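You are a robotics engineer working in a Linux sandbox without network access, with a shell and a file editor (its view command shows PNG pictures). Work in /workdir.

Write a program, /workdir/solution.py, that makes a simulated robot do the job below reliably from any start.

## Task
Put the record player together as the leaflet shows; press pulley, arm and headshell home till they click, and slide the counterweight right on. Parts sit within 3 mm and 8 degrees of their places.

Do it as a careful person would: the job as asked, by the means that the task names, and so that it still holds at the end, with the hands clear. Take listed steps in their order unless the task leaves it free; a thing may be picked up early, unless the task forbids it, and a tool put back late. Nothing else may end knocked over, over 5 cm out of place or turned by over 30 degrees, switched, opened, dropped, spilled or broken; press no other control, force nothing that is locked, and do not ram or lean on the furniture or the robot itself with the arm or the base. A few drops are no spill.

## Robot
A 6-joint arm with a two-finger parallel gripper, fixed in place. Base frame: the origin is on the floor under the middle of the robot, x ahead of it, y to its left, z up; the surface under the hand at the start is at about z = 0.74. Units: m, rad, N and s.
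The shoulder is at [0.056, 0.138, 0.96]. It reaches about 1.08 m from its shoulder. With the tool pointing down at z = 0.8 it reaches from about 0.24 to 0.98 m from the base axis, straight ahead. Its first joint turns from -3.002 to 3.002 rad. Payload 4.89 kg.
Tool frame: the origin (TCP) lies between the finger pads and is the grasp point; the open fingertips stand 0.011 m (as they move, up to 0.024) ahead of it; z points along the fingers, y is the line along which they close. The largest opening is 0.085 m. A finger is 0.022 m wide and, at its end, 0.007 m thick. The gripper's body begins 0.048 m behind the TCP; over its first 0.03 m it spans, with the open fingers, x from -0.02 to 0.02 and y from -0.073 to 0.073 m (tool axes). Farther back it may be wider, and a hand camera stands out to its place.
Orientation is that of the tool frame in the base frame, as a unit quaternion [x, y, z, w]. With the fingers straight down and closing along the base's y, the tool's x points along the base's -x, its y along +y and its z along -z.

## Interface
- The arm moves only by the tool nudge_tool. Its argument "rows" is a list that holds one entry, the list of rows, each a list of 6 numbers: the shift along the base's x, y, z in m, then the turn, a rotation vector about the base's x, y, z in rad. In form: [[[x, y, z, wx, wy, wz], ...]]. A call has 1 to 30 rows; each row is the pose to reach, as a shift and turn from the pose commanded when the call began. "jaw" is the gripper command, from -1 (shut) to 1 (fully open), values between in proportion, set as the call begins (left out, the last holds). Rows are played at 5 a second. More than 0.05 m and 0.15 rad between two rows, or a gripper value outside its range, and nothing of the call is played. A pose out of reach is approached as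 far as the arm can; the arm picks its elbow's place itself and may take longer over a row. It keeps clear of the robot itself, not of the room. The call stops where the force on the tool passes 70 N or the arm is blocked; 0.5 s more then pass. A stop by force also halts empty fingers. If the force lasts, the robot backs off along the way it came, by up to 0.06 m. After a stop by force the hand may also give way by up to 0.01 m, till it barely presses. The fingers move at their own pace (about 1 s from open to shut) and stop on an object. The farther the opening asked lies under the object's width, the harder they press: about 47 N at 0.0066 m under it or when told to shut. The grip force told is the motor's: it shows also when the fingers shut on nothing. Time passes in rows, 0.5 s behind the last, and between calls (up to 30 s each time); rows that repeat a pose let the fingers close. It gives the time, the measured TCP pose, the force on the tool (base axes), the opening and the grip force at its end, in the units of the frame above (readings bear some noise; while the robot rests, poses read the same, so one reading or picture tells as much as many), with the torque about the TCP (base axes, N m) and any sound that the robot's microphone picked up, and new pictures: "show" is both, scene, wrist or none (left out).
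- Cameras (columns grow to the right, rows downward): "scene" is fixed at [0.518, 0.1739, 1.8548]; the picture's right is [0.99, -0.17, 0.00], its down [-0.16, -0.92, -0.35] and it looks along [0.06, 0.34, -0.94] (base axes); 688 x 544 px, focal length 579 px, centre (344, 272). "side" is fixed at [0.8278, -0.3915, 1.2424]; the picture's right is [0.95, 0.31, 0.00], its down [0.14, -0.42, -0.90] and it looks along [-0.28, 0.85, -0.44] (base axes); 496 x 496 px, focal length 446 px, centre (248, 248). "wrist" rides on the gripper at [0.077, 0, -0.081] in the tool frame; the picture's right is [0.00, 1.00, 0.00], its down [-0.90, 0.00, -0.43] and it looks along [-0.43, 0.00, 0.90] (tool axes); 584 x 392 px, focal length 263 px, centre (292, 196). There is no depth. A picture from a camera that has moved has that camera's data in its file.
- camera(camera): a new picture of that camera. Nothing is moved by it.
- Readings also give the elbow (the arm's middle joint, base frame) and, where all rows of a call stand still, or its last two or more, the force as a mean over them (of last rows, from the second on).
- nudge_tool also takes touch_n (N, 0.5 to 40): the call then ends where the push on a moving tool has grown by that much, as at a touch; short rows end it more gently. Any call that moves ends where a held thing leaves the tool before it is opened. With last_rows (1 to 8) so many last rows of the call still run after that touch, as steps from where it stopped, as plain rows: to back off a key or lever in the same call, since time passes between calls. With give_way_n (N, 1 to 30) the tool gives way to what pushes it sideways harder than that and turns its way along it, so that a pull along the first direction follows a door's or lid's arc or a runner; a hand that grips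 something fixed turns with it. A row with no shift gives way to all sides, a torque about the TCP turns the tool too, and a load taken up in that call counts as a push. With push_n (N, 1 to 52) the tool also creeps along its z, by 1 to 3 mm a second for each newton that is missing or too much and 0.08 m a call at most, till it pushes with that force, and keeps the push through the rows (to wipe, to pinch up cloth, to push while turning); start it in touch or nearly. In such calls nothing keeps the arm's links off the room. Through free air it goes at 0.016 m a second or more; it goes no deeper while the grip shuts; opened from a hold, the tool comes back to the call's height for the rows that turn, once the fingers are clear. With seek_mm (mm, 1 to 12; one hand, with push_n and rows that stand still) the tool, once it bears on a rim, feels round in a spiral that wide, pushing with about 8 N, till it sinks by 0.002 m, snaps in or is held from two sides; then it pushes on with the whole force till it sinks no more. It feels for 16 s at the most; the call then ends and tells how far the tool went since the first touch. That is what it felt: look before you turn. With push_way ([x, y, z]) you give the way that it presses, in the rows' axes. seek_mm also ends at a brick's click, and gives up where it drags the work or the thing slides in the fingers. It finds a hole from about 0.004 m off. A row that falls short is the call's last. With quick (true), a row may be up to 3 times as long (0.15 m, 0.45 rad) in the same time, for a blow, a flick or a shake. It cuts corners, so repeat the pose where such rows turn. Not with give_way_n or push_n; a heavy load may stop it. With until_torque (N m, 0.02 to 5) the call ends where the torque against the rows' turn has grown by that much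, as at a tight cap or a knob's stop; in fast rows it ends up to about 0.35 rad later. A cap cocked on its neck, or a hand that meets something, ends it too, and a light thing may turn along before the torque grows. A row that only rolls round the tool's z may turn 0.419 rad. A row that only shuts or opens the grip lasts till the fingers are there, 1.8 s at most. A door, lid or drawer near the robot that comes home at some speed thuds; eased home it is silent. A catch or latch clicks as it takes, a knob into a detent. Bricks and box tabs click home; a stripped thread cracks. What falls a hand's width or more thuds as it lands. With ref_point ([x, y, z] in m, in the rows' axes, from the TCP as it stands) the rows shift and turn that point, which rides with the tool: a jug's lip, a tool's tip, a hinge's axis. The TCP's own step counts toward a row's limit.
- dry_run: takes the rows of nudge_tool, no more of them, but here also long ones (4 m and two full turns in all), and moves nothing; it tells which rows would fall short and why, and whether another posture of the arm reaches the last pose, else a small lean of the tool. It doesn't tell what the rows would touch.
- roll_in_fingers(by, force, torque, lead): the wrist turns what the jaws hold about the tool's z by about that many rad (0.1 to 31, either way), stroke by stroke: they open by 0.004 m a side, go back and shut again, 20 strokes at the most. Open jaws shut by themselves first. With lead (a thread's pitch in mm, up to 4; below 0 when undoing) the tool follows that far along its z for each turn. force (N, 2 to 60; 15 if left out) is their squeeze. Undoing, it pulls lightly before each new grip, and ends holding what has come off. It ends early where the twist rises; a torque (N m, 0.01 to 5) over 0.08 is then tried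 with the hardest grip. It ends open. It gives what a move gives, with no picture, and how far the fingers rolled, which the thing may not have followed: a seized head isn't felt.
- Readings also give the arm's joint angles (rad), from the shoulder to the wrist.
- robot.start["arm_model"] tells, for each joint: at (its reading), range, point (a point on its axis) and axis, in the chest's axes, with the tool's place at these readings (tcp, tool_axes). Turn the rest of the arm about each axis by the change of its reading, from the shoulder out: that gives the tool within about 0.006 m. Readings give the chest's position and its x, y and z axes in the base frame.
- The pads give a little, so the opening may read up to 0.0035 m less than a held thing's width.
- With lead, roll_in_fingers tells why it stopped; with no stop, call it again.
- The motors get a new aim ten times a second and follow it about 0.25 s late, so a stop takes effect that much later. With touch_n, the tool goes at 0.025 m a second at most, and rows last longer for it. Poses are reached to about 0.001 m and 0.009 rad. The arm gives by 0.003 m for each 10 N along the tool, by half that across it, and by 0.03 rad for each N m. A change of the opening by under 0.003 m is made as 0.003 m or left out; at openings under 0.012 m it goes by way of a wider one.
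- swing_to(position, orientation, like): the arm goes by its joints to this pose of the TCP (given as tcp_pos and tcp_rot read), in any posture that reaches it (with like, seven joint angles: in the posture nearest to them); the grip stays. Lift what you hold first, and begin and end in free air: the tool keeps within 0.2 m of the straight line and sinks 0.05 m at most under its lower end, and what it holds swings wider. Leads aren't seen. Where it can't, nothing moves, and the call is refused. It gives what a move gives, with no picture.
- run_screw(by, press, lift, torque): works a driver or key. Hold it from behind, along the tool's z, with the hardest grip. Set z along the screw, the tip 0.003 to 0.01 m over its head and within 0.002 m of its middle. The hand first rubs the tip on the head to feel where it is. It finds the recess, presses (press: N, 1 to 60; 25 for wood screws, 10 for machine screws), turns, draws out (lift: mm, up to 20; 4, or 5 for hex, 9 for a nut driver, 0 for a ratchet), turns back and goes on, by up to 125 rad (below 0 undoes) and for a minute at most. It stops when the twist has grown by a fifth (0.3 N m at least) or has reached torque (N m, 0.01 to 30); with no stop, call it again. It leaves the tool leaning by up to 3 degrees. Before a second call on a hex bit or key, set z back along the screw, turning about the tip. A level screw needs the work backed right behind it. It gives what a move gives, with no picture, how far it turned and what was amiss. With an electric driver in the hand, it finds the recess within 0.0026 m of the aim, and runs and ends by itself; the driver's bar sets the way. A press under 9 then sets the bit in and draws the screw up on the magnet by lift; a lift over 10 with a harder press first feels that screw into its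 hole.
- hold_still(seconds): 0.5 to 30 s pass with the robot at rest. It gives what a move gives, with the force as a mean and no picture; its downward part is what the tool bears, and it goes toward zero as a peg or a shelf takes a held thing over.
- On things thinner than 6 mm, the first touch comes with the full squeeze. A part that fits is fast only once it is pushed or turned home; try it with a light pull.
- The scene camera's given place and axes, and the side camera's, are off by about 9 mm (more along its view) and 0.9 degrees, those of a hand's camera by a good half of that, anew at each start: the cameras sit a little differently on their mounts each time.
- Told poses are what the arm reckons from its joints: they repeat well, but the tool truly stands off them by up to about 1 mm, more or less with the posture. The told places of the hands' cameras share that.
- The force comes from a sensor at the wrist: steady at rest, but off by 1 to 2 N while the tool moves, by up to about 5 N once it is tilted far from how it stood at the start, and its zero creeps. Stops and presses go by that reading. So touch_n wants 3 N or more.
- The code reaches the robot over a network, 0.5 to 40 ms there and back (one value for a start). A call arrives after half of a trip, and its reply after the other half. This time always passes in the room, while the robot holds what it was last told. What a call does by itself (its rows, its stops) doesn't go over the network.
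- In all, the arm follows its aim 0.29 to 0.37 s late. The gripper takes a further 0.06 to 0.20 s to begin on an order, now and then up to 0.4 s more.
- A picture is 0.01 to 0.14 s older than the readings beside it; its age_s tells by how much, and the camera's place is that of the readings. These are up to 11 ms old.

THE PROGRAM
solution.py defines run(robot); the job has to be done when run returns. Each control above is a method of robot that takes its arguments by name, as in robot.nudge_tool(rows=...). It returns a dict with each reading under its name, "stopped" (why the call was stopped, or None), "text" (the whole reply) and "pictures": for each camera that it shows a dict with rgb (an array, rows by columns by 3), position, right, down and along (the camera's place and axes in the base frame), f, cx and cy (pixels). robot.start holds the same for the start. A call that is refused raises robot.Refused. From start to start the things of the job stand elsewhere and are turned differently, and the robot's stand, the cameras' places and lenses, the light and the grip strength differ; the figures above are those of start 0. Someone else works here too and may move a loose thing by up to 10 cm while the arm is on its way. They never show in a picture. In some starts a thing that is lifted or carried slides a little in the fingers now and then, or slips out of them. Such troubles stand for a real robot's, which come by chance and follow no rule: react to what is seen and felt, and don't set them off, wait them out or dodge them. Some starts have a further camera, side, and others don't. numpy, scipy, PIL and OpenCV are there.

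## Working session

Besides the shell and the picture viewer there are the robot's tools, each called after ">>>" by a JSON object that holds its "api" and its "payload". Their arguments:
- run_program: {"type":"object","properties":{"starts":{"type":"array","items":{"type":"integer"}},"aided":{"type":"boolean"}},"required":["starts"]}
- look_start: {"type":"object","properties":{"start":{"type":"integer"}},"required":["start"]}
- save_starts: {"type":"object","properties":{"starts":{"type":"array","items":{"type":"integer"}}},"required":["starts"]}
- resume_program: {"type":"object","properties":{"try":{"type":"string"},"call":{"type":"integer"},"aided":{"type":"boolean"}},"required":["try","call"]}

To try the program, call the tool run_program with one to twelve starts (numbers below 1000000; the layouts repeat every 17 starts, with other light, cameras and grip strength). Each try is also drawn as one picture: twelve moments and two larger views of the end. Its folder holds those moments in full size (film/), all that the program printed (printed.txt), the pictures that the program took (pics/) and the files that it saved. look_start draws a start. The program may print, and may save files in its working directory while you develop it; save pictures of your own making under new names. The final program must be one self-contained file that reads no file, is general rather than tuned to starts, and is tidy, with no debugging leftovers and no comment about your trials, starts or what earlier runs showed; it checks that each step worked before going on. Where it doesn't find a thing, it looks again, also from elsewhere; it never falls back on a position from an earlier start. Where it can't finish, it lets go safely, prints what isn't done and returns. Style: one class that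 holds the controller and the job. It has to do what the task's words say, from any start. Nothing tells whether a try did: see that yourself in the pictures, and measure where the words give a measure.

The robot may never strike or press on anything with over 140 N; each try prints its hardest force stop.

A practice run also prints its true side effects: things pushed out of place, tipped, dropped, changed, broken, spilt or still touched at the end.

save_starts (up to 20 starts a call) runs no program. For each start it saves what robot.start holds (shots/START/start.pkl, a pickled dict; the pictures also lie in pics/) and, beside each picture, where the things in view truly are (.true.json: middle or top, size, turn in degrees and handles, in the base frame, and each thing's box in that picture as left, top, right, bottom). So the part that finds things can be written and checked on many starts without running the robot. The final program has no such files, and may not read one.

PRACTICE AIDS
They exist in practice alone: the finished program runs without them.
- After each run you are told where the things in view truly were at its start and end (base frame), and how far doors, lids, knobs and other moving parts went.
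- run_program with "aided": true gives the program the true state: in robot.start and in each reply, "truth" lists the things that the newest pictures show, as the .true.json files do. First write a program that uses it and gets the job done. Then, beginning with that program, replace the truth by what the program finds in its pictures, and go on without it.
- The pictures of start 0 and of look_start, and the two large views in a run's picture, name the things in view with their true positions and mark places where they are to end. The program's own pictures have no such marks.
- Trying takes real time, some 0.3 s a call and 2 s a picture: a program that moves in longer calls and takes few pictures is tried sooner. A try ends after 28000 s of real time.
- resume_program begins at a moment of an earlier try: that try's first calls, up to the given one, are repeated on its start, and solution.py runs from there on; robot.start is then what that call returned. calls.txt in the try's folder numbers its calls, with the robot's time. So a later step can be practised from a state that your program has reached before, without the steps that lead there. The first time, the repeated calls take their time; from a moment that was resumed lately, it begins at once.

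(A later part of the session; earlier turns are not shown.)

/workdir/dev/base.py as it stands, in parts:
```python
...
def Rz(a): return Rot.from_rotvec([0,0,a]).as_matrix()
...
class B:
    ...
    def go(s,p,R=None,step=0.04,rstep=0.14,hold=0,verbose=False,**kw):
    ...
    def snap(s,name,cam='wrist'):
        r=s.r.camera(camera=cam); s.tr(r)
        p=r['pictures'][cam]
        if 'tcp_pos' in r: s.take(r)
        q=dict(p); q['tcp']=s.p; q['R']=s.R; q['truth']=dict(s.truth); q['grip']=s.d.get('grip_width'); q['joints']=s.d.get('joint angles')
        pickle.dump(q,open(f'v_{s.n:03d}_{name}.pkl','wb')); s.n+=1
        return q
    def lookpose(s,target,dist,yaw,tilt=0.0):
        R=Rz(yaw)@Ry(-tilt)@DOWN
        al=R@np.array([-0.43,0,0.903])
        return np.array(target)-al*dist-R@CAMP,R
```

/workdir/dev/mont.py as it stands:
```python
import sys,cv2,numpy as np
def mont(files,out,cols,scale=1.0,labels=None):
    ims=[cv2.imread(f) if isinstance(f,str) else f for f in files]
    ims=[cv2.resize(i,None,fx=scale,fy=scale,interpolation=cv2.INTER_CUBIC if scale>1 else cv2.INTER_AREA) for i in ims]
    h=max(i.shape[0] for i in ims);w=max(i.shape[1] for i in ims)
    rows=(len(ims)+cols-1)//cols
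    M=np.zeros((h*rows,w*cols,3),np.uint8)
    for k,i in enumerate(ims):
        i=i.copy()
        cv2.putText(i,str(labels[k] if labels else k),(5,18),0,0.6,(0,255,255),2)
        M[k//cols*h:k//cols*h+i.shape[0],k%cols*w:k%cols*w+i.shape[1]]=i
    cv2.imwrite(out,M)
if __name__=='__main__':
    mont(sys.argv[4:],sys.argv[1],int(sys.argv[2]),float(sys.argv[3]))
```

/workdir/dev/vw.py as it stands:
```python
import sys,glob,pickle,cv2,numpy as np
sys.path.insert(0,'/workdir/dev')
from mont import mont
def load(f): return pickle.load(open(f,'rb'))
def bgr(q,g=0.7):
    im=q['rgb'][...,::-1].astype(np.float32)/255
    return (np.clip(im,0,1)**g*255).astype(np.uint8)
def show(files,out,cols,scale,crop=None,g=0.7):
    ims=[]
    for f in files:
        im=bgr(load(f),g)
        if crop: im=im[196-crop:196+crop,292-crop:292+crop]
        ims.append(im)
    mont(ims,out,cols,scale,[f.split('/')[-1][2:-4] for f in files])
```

View /workdir/dev/a.png

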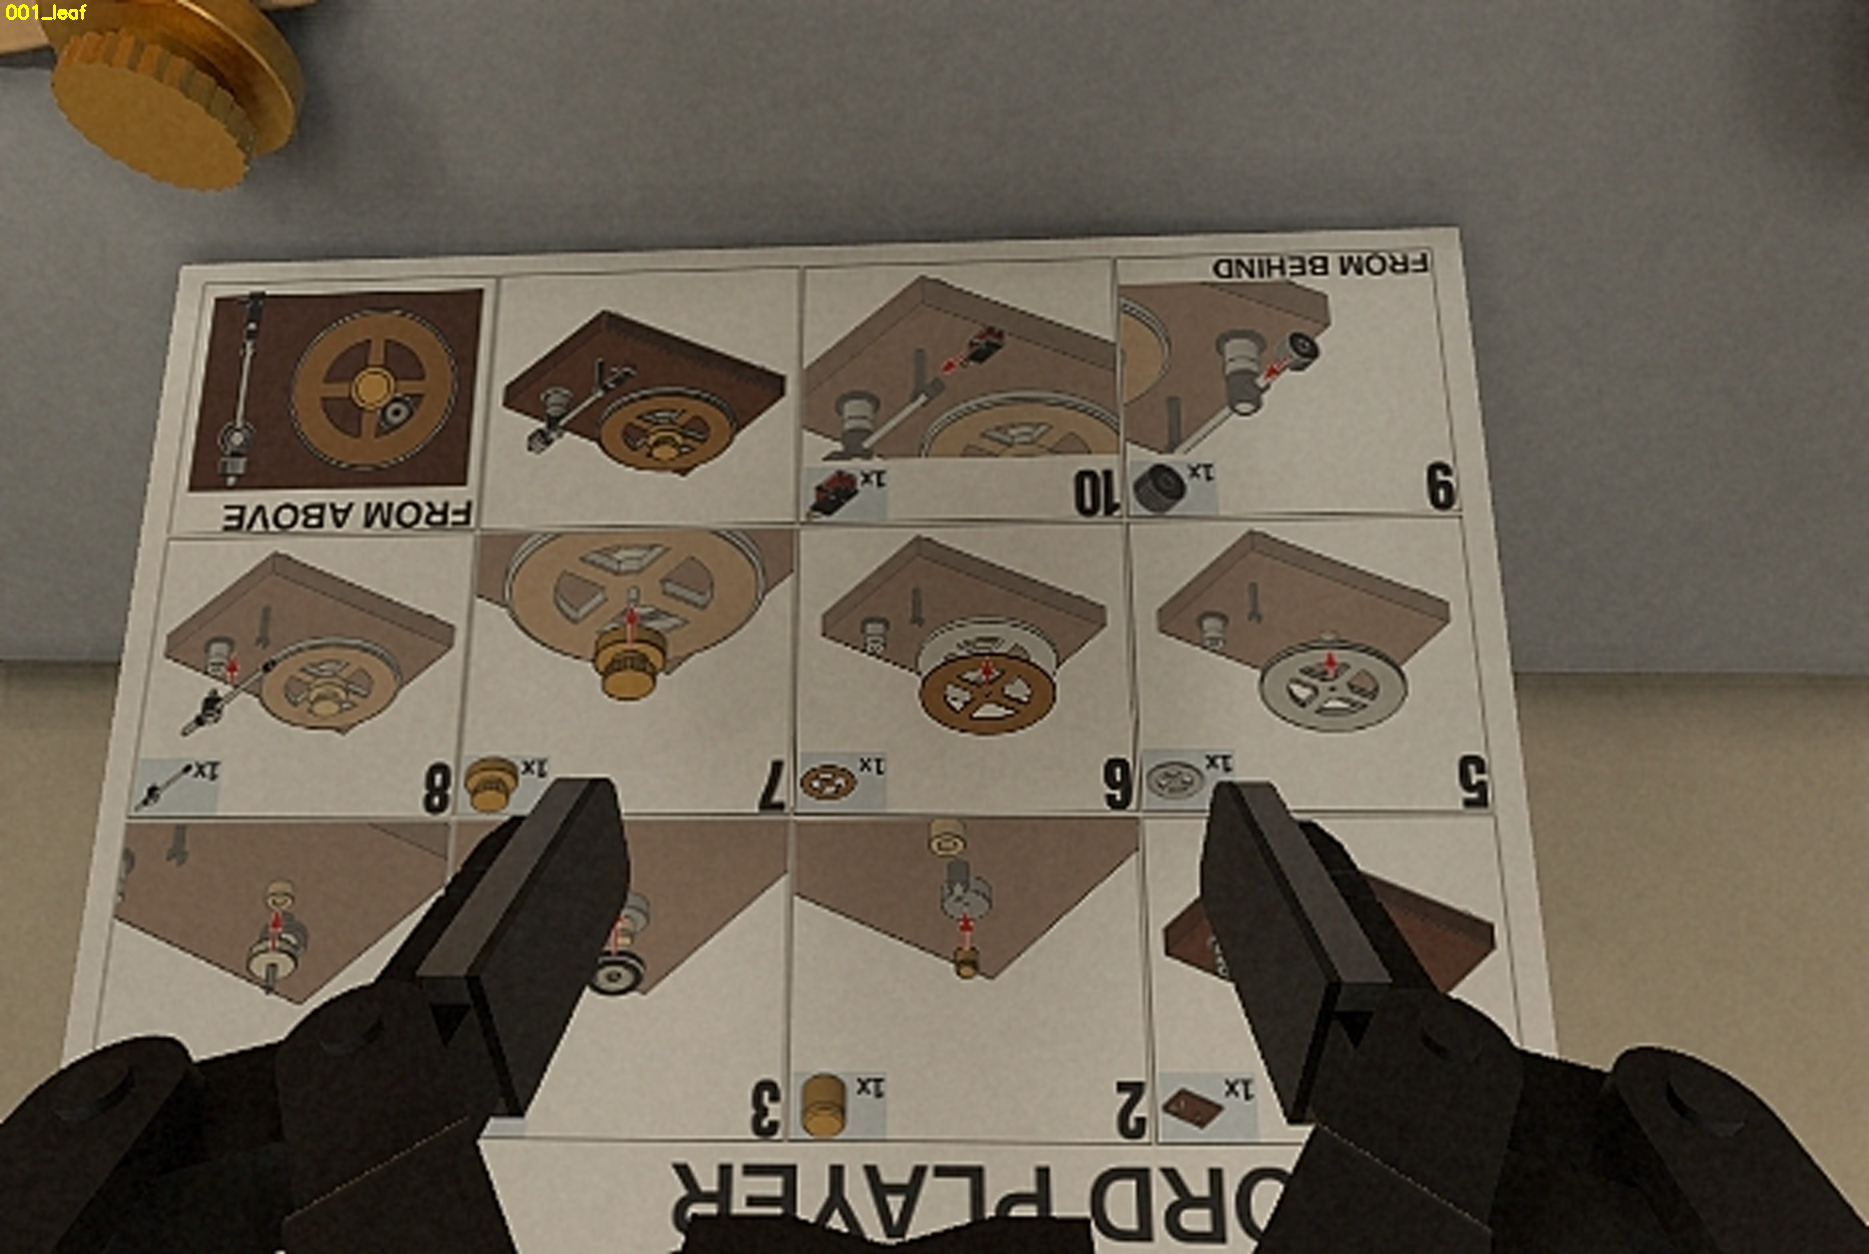

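View /workdir/dev/b.png

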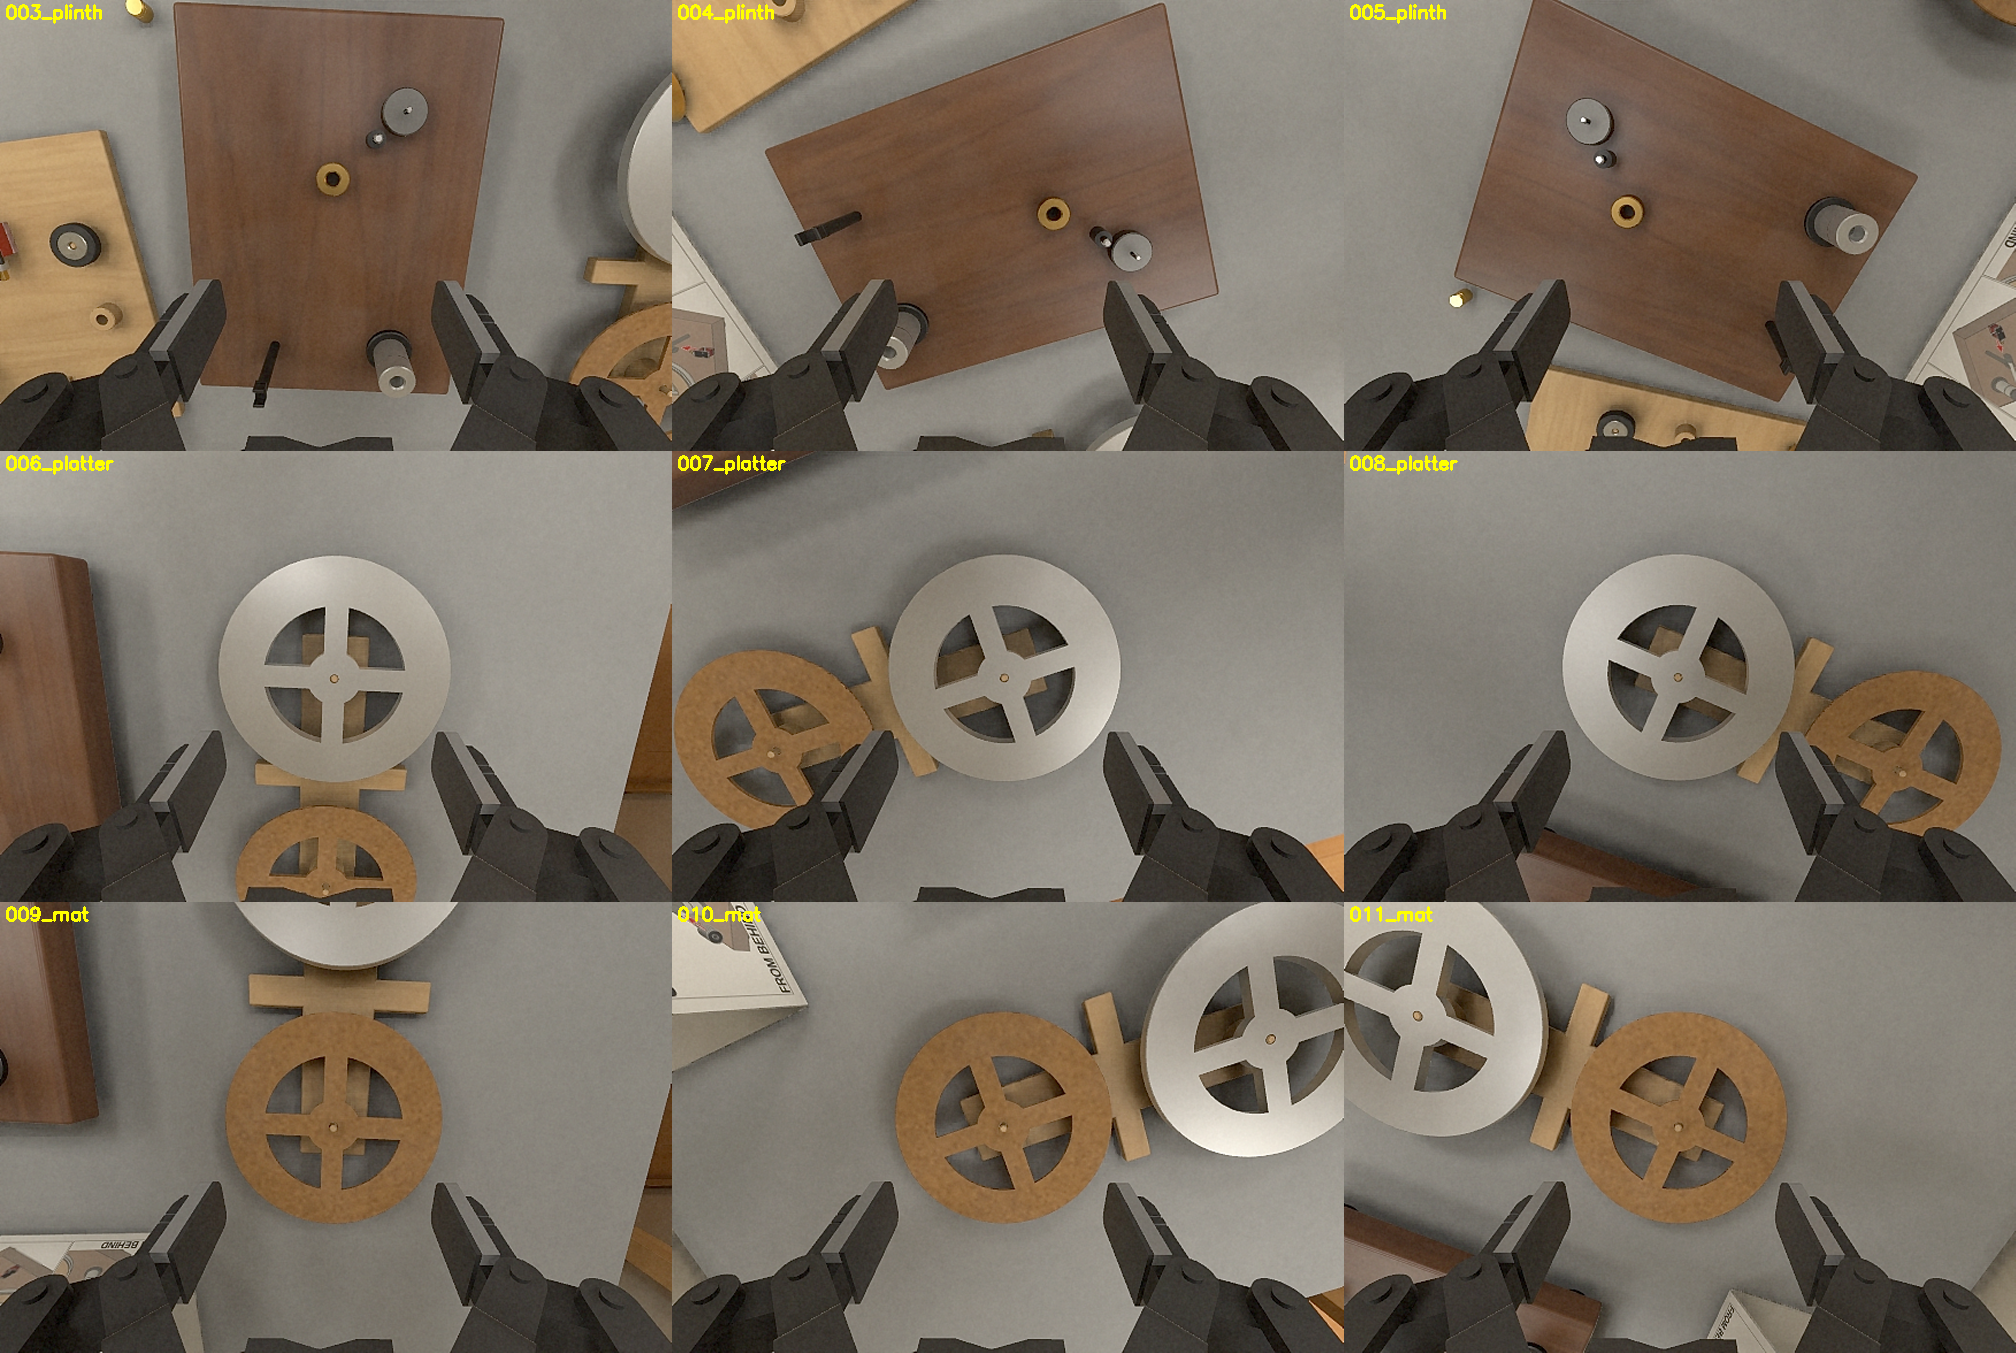

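View /workdir/dev/c.png

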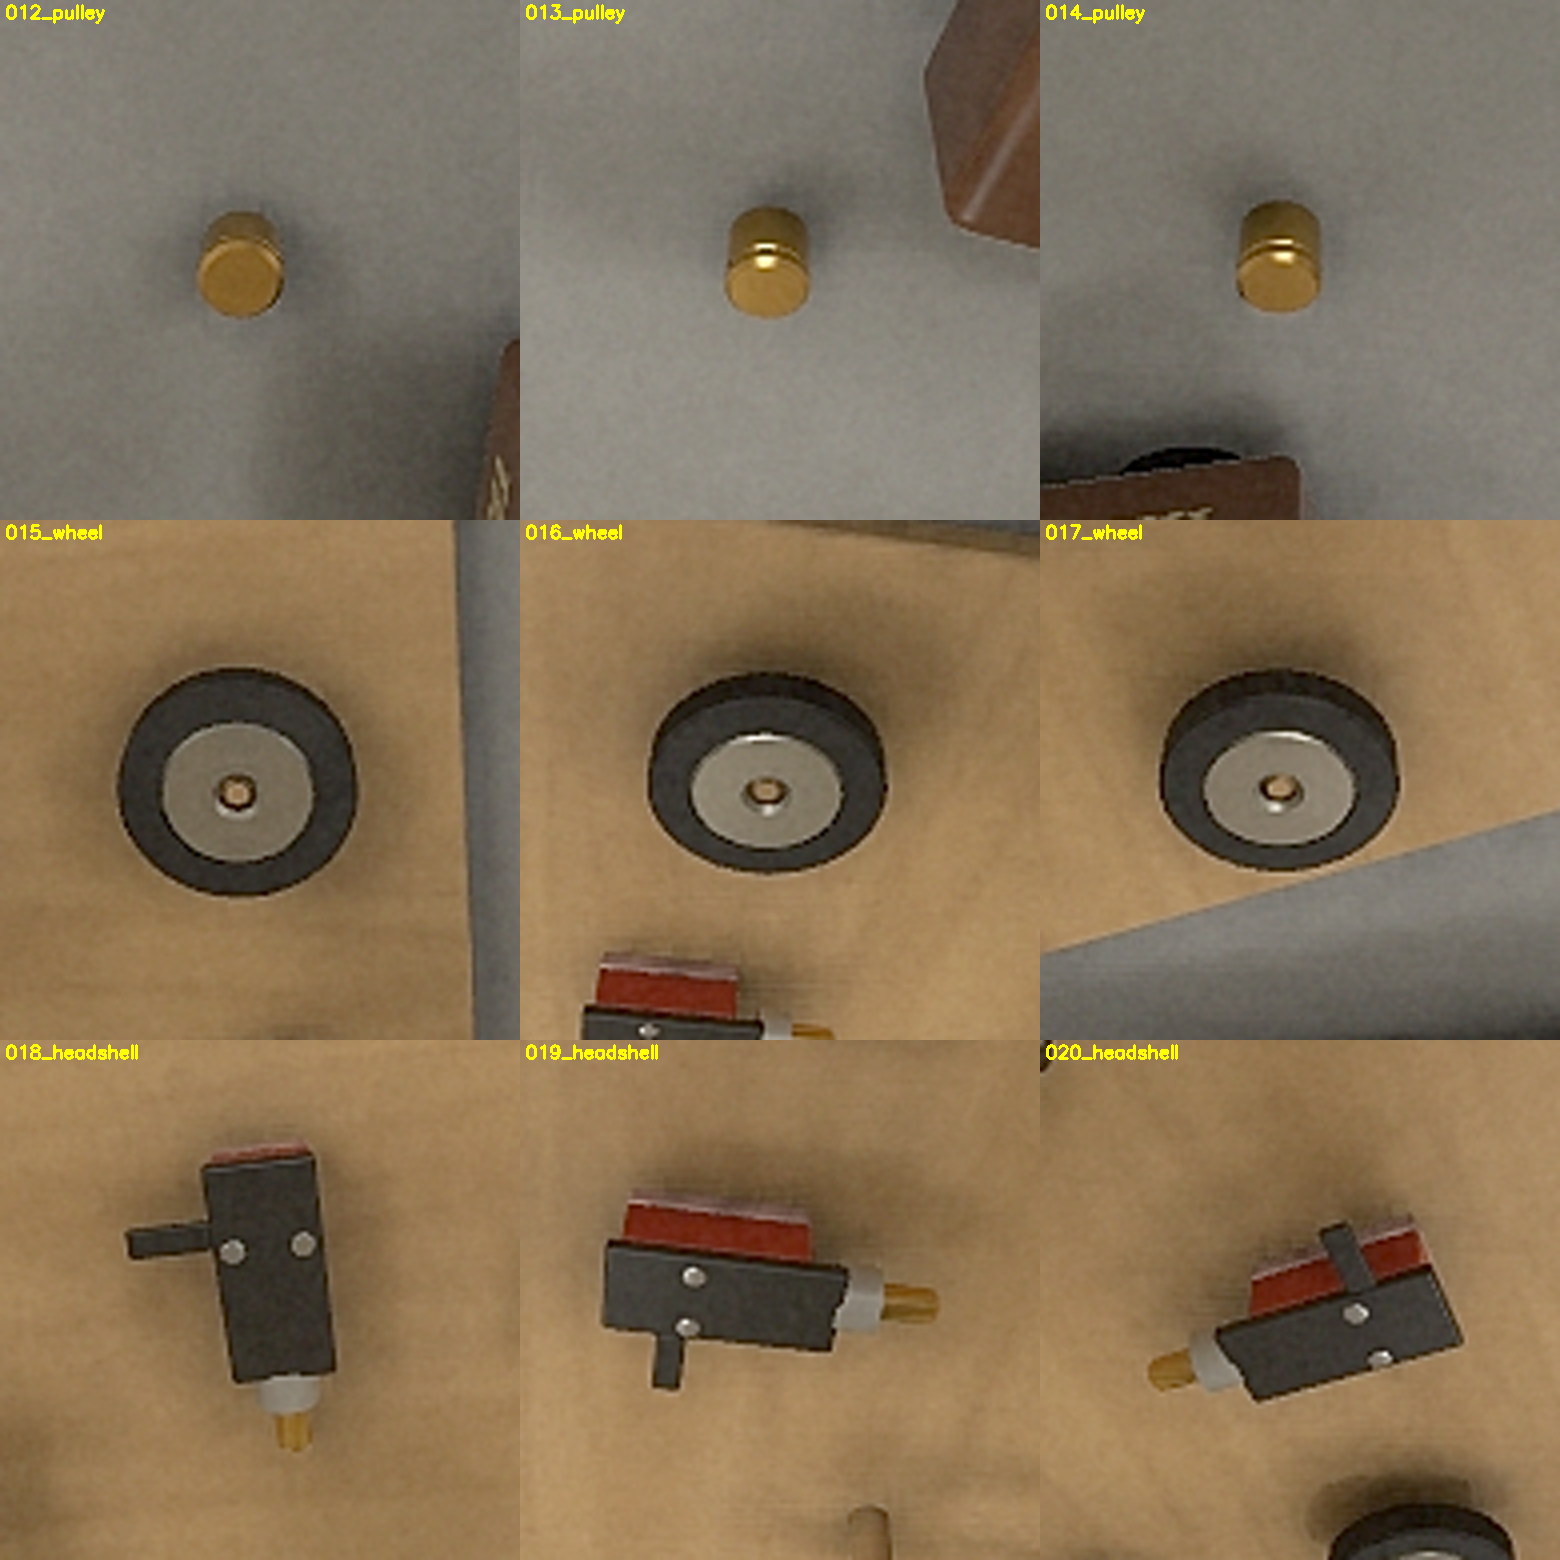

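View /workdir/dev/d.png

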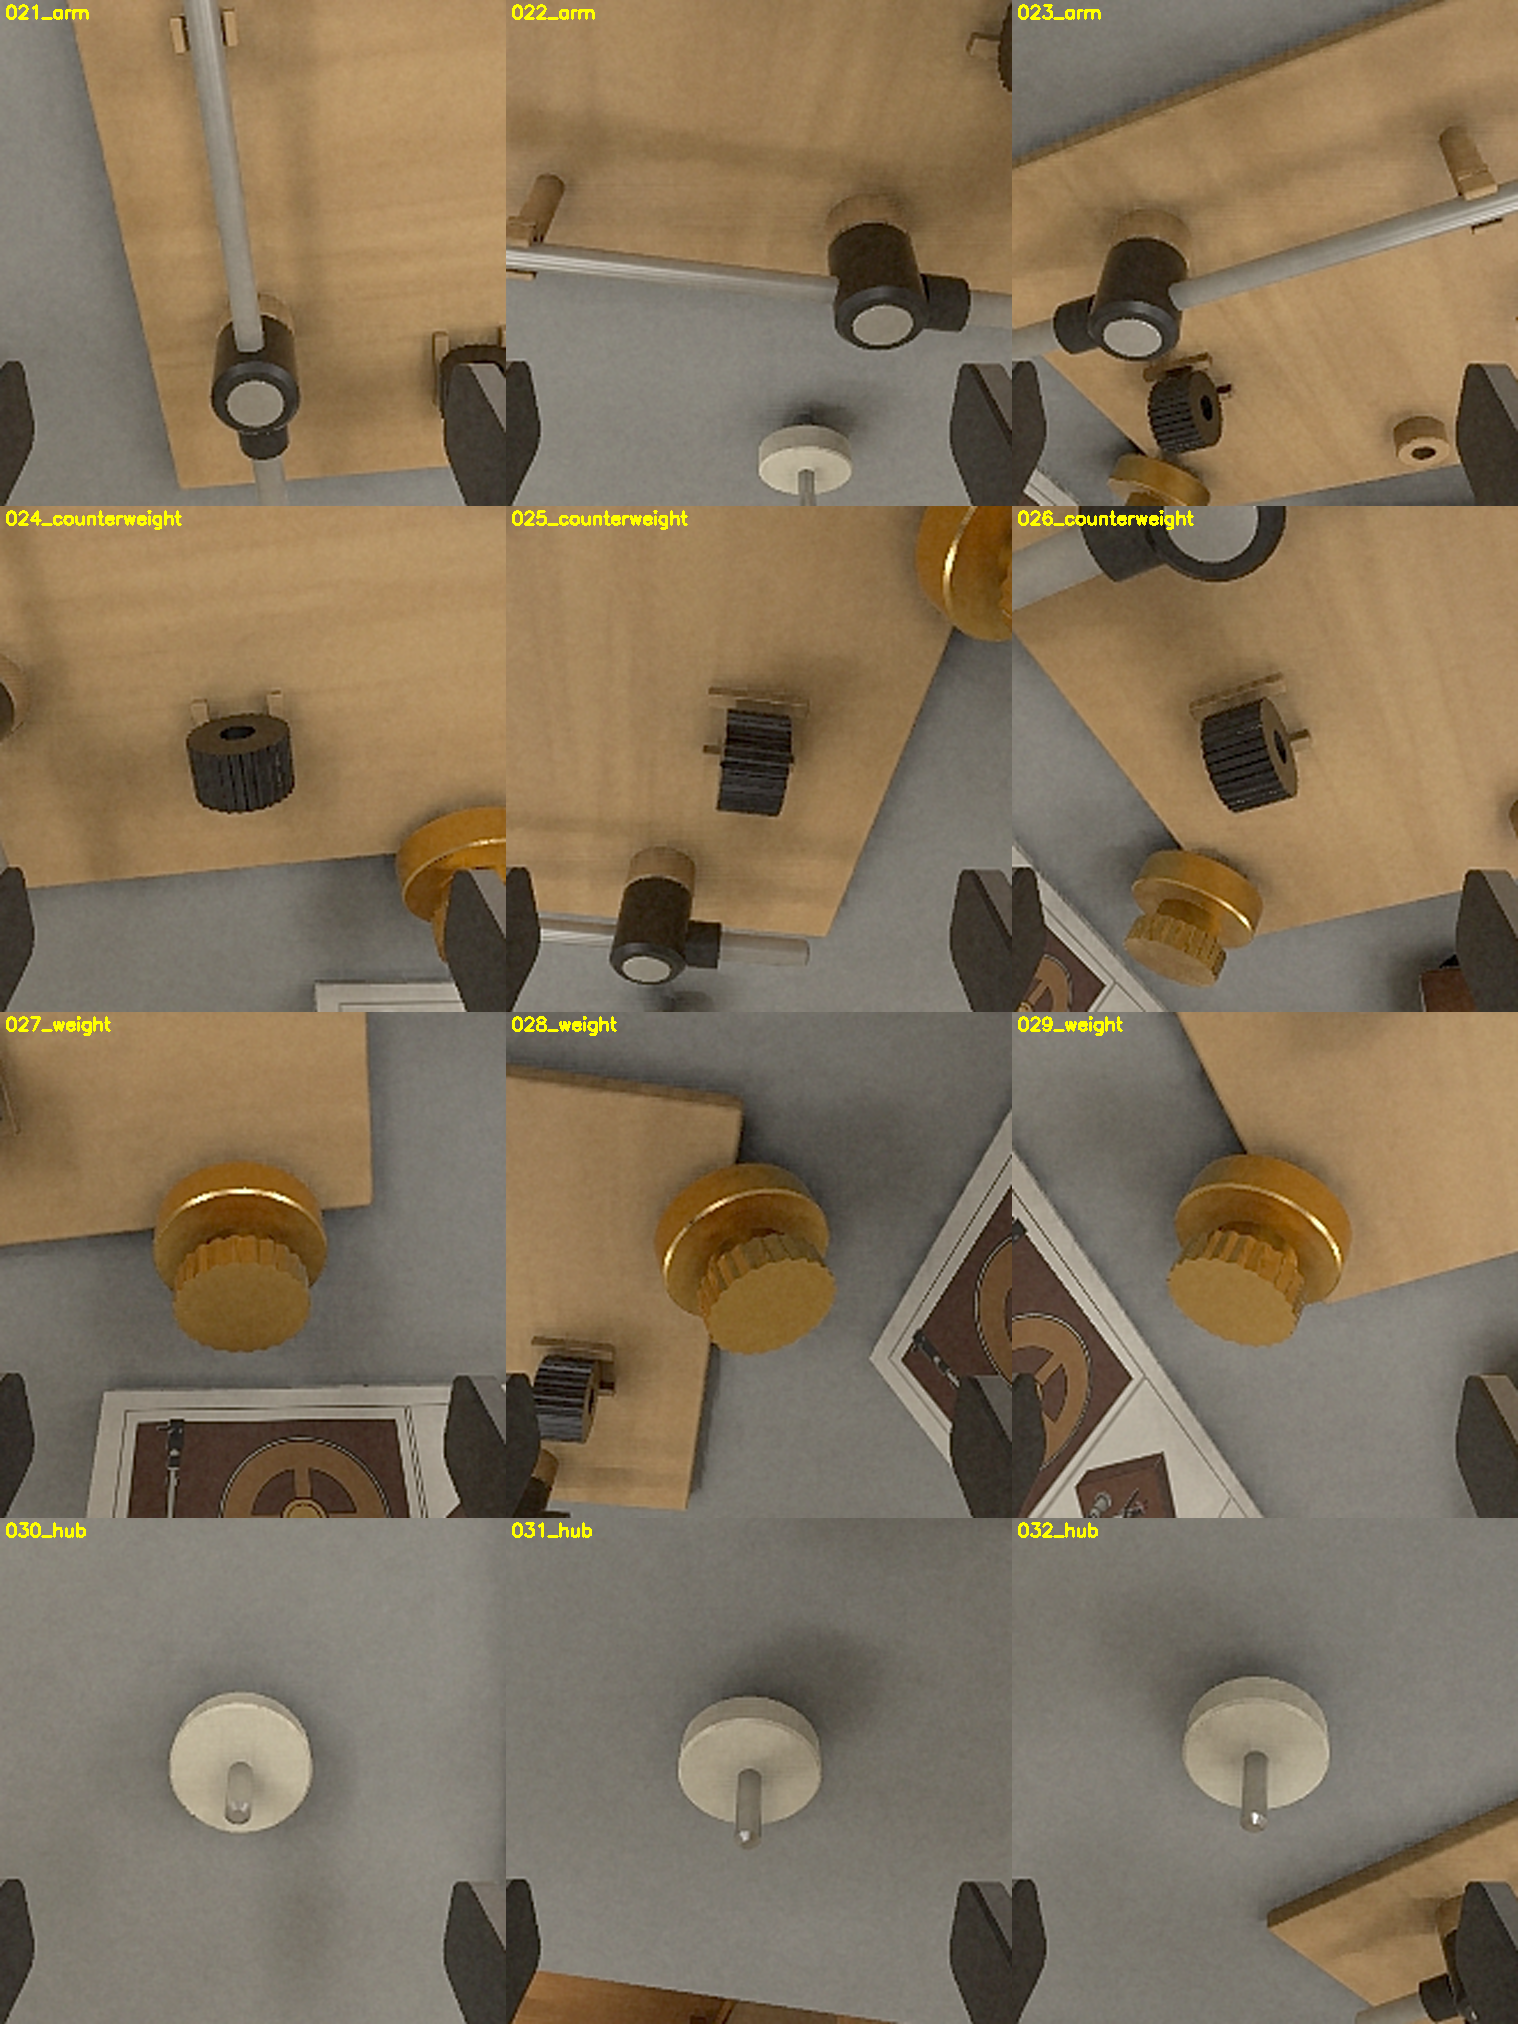

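```bash
cd /workdir; cat > dev/e2.py <<'E'
def run(robot):
    b=B(robot); T=b.truth
    def look(name,c,dist,yaw,tilt):
        p,R=b.lookpose(c,dist,yaw,tilt)
        z=max(b.cp[2],p[2],0.95)
        b.go([b.cp[0],b.cp[1],z]); b.go([p[0],p[1],z],R); b.go(p,hold=2); b.snap(name)
        print(name,b.p,b.p-p)
    for y,z,x in ((-0.2,0.79,0.875),(-0.05,0.79,0.885),(-0.12,0.86,0.92),(-0.12,0.92,0.96)):
        look('leaf',[x,y,z],0.15,0,0.35)
    c=np.array(T['walnut plinth']['centre']);c[2]=0; Y=Rz(np.radians(-2))
    P=lambda x,y,z:c+Y@np.array([x,y,0])+[0,0,z]
    for yaw,tilt,d in ((0,-0.3,0.16),(0.8,0.6,0.12),(-0.8,0.6,0.12),(-2.2,0.6,0.12),(2.2,0.6,0.12)):
        look('motor',P(-0.07,0.035,0.80),d,yaw,tilt)
    for yaw,tilt,d in ((0,-0.3,0.16),(0.8,0.6,0.11),(-1.5,0.7,0.11)):
        look('pillar',P(0.12,0.075,0.82),d,yaw,tilt)
    for yaw,tilt,d in ((0,-0.3,0.16),(0,0.6,0.11),(1.57,0.7,0.11)):
        look('rest',P(0.12,-0.045,0.835),d,yaw,tilt)
    c=np.array(T['pickup arm']['centre']); u=np.array([np.cos(0.122),np.sin(0.122),0])
    look('armend',c-u*0.09+[0,0,0.006],0.10,0.122,0.75)
    look('armend',c-u*0.09+[0,0,0.006],0.11,1.69,0.6)
    look('armrear',c+u*0.07+[0,0,0.006],0.11,1.69,0.7)
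    c=np.array(T['headshell']['centre'])
    look('head',c,0.11,0.122,0.7)
    look('head',c,0.11,-1.45,0.7)
    look('head',c,0.12,2.6,0.55)
    c=np.array(T['spindle hub']['centre'])
    look('hub',c,0.11,-1.0,0.8)
    c=np.array(T['motor pulley']['centre'])
    look('pulley',c,0.10,-1.0,0.7)
    c=np.array(T['spoked platter']['centre'])
    look('platter',c,0.2,0.5,0.85)
    b.go(b.cp+[0,0,0.15])
E
cat dev/base.py dev/e2.py > solution.py
```

```text
(no output)
```

>>> {"api": "run_program", "payload": {"starts": [12], "aided": true}}

```text
start 12: the program ran to its end; ended at 137 s after 97 calls; force stops 0; side effects: none; picture: runs/004_start12/film.png
truly, at the start (base frame, m): walnut plinth middle [0.585, -0.048, 0.793], turned -2.0 degrees; spoked platter middle [0.53, 0.279, 0.775], turned -92.0 degrees; cork mat middle [0.746, 0.271, 0.771], turned -92.0 degrees; spindle hub middle [0.776, -0.537, 0.767], turned -86.0 degrees; idler wheel middle [0.606, -0.276, 0.763], turned -83.0 degrees; spindle weight middle [0.818, -0.251, 0.765], turned 167.0 degrees; counterweight middle [0.769, -0.331, 0.766], turned -83.0 degrees; motor pulley middle [0.416, -0.201, 0.747], turned 49.0 degrees; pickup arm middle [0.717, -0.413, 0.771], turned -83.0 degrees; headshell middle [0.614, -0.357, 0.759], turned -83.0 degrees; parts board middle [0.67, -0.343, 0.762], turned -83.0 degrees
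truly, at the end (base frame, m): walnut plinth middle [0.585, -0.048, 0.793], turned -2.0 degrees; spoked platter middle [0.53, 0.279, 0.775], turned -92.0 degrees; cork mat middle [0.746, 0.271, 0.771], turned -92.0 degrees; spindle hub middle [0.776, -0.537, 0.767], turned -86.0 degrees; idler wheel middle [0.606, -0.276, 0.763], turned -83.0 degrees; spindle weight middle [0.818, -0.251, 0.765], turned 167.0 degrees; counterweight middle [0.769, -0.331, 0.766], turned -83.0 degrees; motor pulley middle [0.416, -0.201, 0.747], turned 49.0 degrees; pickup arm middle [0.717, -0.413, 0.771], turned -83.0 degrees; headshell middle [0.614, -0.357, 0.759], turned -83.0 degrees
leaf [ 0.8678 -0.2004  0.8456] [-0.0003 -0.0004  0.0002]
leaf [ 0.8781 -0.0501  0.8454] [ 0.     -0.0001 -0.    ]
leaf [ 0.9128 -0.1202  0.9153] [-0.0003 -0.0002 -0.0001]
leaf [ 0.9532 -0.1201  0.9754] [ 0.0001 -0.0001 -0.    ]
motor [ 0.543  -0.0108  0.8585] [ 0.0001 -0.0002  0.0003]
motor [ 0.5193 -0.0065  0.8367] [-0.0008  0.0001 -0.0002]
motor [ 0.5195 -0.0146  0.8368] [-0.0006 -0.0001 -0.0001]
motor [ 0.5133 -0.015   0.8366] [ 0.0003  0.     -0.0003]
motor [ 0.5128 -0.0112  0.8373] [-0.0002 -0.0051  0.0004]
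pillar [ 0.5128 -0.0109  0.8786] [-0.2213 -0.0337  0.0004]
pillar [ 0.4961 -0.0013  0.8518] [-0.2213 -0.0342 -0.0001]
pillar [ 0.4922 -0.0104  0.8533] [-0.2161 -0.0223  0.0001]
rest [ 0.514  -0.1198  0.8934] [-0.2159 -0.0226  0.0002]
rest [ 0.5017 -0.1193  0.8668] [-0.2158 -0.0221 -0.0001]
rest [ 0.4878 -0.1091  0.8686] [-0.2156 -0.0228  0.0004]
armend [ 0.4301 -0.4445  0.807 ] [-0.216  -0.0228  0.    ]
armend [ 0.4098 -0.433   0.809 ] [-0.2162 -0.0231  0.0001]
armrear [ 0.569  -0.4163  0.8105] [-0.2162 -0.0226  0.0003]
head [ 0.4088 -0.3782  0.7925] [-0.216  -0.0225  0.0003]
head [ 0.3998 -0.3902  0.7923] [-0.2155 -0.0224  0.0001]
head [ 0.3949 -0.3853  0.7956] [-0.2128 -0.0321 -0.    ]
hub [ 0.567  -0.5757  0.801 ] [-0.2131 -0.0324 -0.0001]
pulley [ 0.2136 -0.2501  0.7763] [-0.2132 -0.0323  0.0003]
platter [0.2457 0.2077 0.8337] [-0.2134 -0.0326 -0.0003]
```

```bash
cd /workdir; cat > dev/base.py <<'E'
import numpy as np, cv2, pickle, json, os, time
from scipy.spatial.transform import Rotation as Rot
np.set_printoptions(precision=4,suppress=True,linewidth=160)
def Rv(w): return Rot.from_rotvec(w).as_matrix()
def Rz(a): return Rv([0,0,a])
def Rx(a): return Rv([a,0,0])
def Ry(a): return Rv([0,a,0])
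def logR(R): return Rot.from_matrix(R).as_rotvec()
DOWN=np.diag([-1.,1,-1])
CAMP=np.array([0.077,0,-0.081])
def ik(p,R):
    W=p-0.242*R[:,2]-[0.06,0,0.96]
    r=np.hypot(W[0],W[1]); q1=np.arctan2(W[1],W[0])-np.arcsin(0.134/r)
    W=Rz(-q1)@W; z=Rz(-q1)@R[:,2]
    q6=np.arccos(z[1]); th=np.arctan2(-z[0],-z[2])
    x,h=W[0]-0.1*np.cos(th),W[2]+0.1*np.sin(th)
    c=(x*x+h*h-0.425**2-0.392**2)/(2*0.425*0.392)
    if abs(c)>1: return None
    q4=np.arccos(c); q2=np.arctan2(x,h)-np.arctan2(0.392*np.sin(q4),0.425+0.392*c)
    M=(Rz(q1)@Ry(th)@Rx(np.pi/2-q6)@DOWN).T@R
    return np.array([q1,q2,q4,q2+q4-th,q6,np.arctan2(M[1,0],M[0,0])])
def fkR(q): return Rz(q[0])@Ry(q[1]+q[2]-q[3])@Rx(np.pi/2-q[4])@DOWN@Rz(q[5])
class B:
    def __init__(s,robot):
        s.r=robot; s.truth={}; s.take(robot.start); s.n=0
    def tr(s,d):
        for x in d.get('truth') or []: s.truth[x['name']]=x
    def take(s,d):
        s.d=d; s.p=np.array(d['tcp_pos']); s.R=Rot.from_quat(d['tcp_rot']).as_matrix(); s.tr(d)
    def go(s,p,R=None,step=0.04,rstep=0.12,hold=0,verbose=False,**kw):
        p=np.array(p,float); R=s.R if R is None else R
        qa,qb=ik(s.p,s.R),ik(p,R)
        if qb is None: print('UNREACHABLE',p); return None
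        w=logR(R@s.R.T); d=p-s.p
        big=np.linalg.norm(w)>0.5 or abs(qa[5]-qb[5])>2
        ang=np.linalg.norm(w)
        if big: ang=sum(np.linalg.norm(logR(fkR(qa+(qb-qa)*(i+1)/10)@fkR(qa+(qb-qa)*i/10).T)) for i in range(10))*1.1
        n=int(max(1,np.ceil(np.linalg.norm(d)/step),np.ceil(ang/rstep)))
        fr=[(i+1)/n for i in range(n)]+[1]*hold
        way=[(s.p+d*f, fkR(qa+(qb-qa)*f) if big else Rv(w*f)@s.R) for f in fr]
        p0,R0=s.p,s.R
        while way:
            ch,way=way[:20],way[20:]
            rows=[list(map(float,np.r_[a-p0,logR(b@R0.T)])) for a,b in ch]
            r=s.r.nudge_tool(rows=[rows],**kw); s.take(r)
            p0,R0=ch[-1]
            if verbose: print(r['text'])
            if r['stopped']:
                print('STOP',r['stopped'],s.p,r['force']); return r
            if np.linalg.norm(s.p-p0)>0.004 and not kw: print('SHORT',r['text']); return r
        return r
    def jaw(s,w,n=1,**kw):
        r=s.r.nudge_tool(rows=[[[0]*6]*n],jaw=float(np.clip(w/0.085*2-1,-1,1)),**kw); s.take(r); return r
    def snap(s,name,cam='wrist'):
        r=s.r.camera(camera=cam); s.tr(r)
        q=dict(r['pictures'][cam]); q['tcp']=s.p; q['R']=s.R; q['truth']=dict(s.truth); q['grip']=s.d.get('grip_width'); q['joints']=s.d.get('joint angles')
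        pickle.dump(q,open(f'v_{s.n:03d}_{name}.pkl','wb')); s.n+=1
        return q
    def lookpose(s,target,dist,yaw,tilt=0.0):
        R=Rz(yaw)@Ry(-tilt)@DOWN
        al=R@np.array([-0.43,0,0.903])
        return np.array(target)-al*dist-R@CAMP,R
    def travel(s,p,R,z=0.95):
        z=max(s.p[2],p[2],z)
        s.go([s.p[0],s.p[1],z]); s.go([p[0],p[1],z],R); s.go(p,R,hold=2)
    def look(s,name,c,dist,yaw,tilt):
        p,R=s.lookpose(c,dist,yaw,tilt); s.travel(p,R)
        e=s.p-p; s.take(s.r.hold_still(seconds=0.5)); s.snap(name); print(name,e,s.p-p,logR(s.R@R.T))
E
python3 - <<'E'
import re
s=open('/workdir/dev/e2.py').read()
a=s.index('    def look('); b=s.index('    for y,z,x')
s=s[:a]+"    look=b.look\n    print(ik(b.p,b.R),robot.start['joint angles'])\n"+s[b:]
a=s.index('    for y,z,x'); b=s.index("    c=np.array(T['walnut")
s=s[:a]+s[b:]
s=s.replace("b.cp","b.p")
open('/workdir/dev/e2.py','w').write(s)
E
cat dev/base.py dev/e2.py > solution.py
python3 - <<'E'
import sys; sys.path.insert(0,'/workdir/dev')
from vw import *
F=sorted(glob.glob('runs/004_start12/v_*.pkl'))
ims=[bgr(load(f),0.9)[::-1,::-1][100:,60:-60] for f in F[:4]]
mont(ims,'dev/a.png',2,2.1)
E
```

```text
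(no output)
```

>>> {"api": "run_program", "payload": {"starts": [12], "aided": true}}

```text
start 12: the program ran to its end; ended at 163 s after 105 calls; force stops 0; side effects: none; picture: runs/005_start12/film.png
truly, at the start (base frame, m): walnut plinth middle [0.585, -0.048, 0.793], turned -2.0 degrees; spoked platter middle [0.53, 0.279, 0.775], turned -92.0 degrees; cork mat middle [0.746, 0.271, 0.771], turned -92.0 degrees; spindle hub middle [0.776, -0.537, 0.767], turned -86.0 degrees; idler wheel middle [0.606, -0.276, 0.763], turned -83.0 degrees; spindle weight middle [0.818, -0.251, 0.765], turned 167.0 degrees; counterweight middle [0.769, -0.331, 0.766], turned -83.0 degrees; motor pulley middle [0.416, -0.201, 0.747], turned 49.0 degrees; pickup arm middle [0.717, -0.413, 0.771], turned -83.0 degrees; headshell middle [0.614, -0.357, 0.759], turned -83.0 degrees; parts board middle [0.67, -0.343, 0.762], turned -83.0 degrees
truly, at the end (base frame, m): walnut plinth middle [0.585, -0.048, 0.793], turned -2.0 degrees; spoked platter middle [0.53, 0.279, 0.775], turned -92.0 degrees; cork mat middle [0.746, 0.271, 0.771], turned -92.0 degrees; spindle hub middle [0.776, -0.537, 0.767], turned -86.0 degrees; idler wheel middle [0.606, -0.276, 0.763], turned -83.0 degrees; spindle weight middle [0.818, -0.251, 0.765], turned 167.0 degrees; counterweight middle [0.769, -0.331, 0.766], turned -83.0 degrees; motor pulley middle [0.416, -0.201, 0.747], turned 49.0 degrees; pickup arm middle [0.717, -0.413, 0.771], turned -83.0 degrees; headshell middle [0.614, -0.357, 0.759], turned -83.0 degrees
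001 -0.    ] [ 0.0027 -0.0047  0.0014]
pillar [-0.0005  0.      0.0002] [-0.0005  0.      0.0002] [ 0.0026 -0.0009  0.0037]
pillar [ 0.0001  0.0004 -0.0006] [ 0.0001  0.0004 -0.0005] [ 0.0032 -0.003   0.0007]
pillar [-0.0009  0.     -0.0003] [-0.0009  0.     -0.0002] [ 0.0005  0.0016 -0.0005]
rest [ 0.0005 -0.0003 -0.    ] [ 0.0005 -0.0003 -0.0002] [ 0.002   0.001  -0.0003]
rest [ 0.0001 -0.0001 -0.0005] [ 0.0002 -0.0001 -0.0003] [0.     0.0033 0.    ]
rest [ 0.0005 -0.0002 -0.0006] [ 0.0005 -0.0002 -0.0006] [0.0017 0.0053 0.0027]
armend [ 0.0002 -0.0001 -0.0003] [ 0.0002 -0.0001 -0.0002] [-0.0024 -0.0052 -0.0005]
armend [0.0007 0.0003 0.0006] [0.0007 0.0002 0.0007] [-0.0044 -0.0017  0.0004]
UNREACHABLE [ 0.7852 -0.3937  0.95  ]
UNREACHABLE [ 0.7852 -0.3937  0.8102]
armrear [-0.1587 -0.0158  0.1395] [-0.1588 -0.0159  0.1393] [-0.1036 -0.0136  0.0003]
head [-0.0004  0.0006  0.    ] [-0.0004  0.0005  0.0001] [-0.0012  0.0026  0.0033]
head [-0.0002  0.0002 -0.0001] [-0.0002  0.0002  0.    ] [-0.0025 -0.0022 -0.0026]
head [0.0001 0.0002 0.0004] [0.0001 0.0002 0.0006] [-0.0009 -0.0008 -0.0052]
hub [ 0.     -0.0007 -0.0002] [ 0.     -0.0007  0.    ] [ 0.0036 -0.0016 -0.0065]
pulley [-0.0005  0.0001  0.0001] [-0.0004  0.0001  0.0002] [ 0.0002 -0.0006  0.0005]
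SHORT time: 159.2
tcp_pos: [0.4407, -0.0231, 0.9498]
tcp_rot: [0.174, 0.916, -0.055, 0.356]
force: [2.9, 0.5, 0.4]
moment: [-0.09, 0.3, -0.16]
grip_width: 0.0851
finger_force: 0.1
joint angles: [-0.489, -0.342, 0.0, 2.777, 3.168, 1.47, -0.077]
elbow: [-0.063, 0.0731, 1.36]
out of reach, approached as far as the arm can: row 7 (row 7: the arm would meet the robot's body; short by 0.034 m and 0.105 rad)
joints allow a turn about the tool's z of: [2.967, -2.967]
chest position: [0.0001, -0.0001, 0.9599]
chest axes: [[1.0, 0.0, 0.0], [0.0, 1.0, 0.0], [0.0, 0.0, 1.0]]
SHORT time: 160.1
tcp_pos: [0.4406, -0.0231, 0.9497]
tcp_rot: [0.174, 0.917, -0.054, 0.356]
force: [3.1, 0.8, 0.3]
moment: [-0.11, 0.33, -0.19]
grip_width: 0.0851
finger_force: 0.1
joint angles: [-0.489, -0.342, 0.0, 2.779, 3.168, 1.47, -0.075]
elbow: [-0.063, 0.0731, 1.36]
out of reach, approached as far as the arm can: row 1 (row 1: the arm would meet the robot's body; short by 0.036 m and 0.105 rad)
joints allow a turn about the tool's z of: [2.967, -2.967]
chest position: [0.0001, -0.0001, 0.9599]
chest axes: [[1.0, 0.0, 0.0], [0.0, 1.0, 0.0], [0.0, 0.0, 1.0]]
platter [-0.0185 -0.2634  0.1157] [-0.0185 -0.2634  0.1157] [ 0.0176  0.119  -0.863 ]
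```

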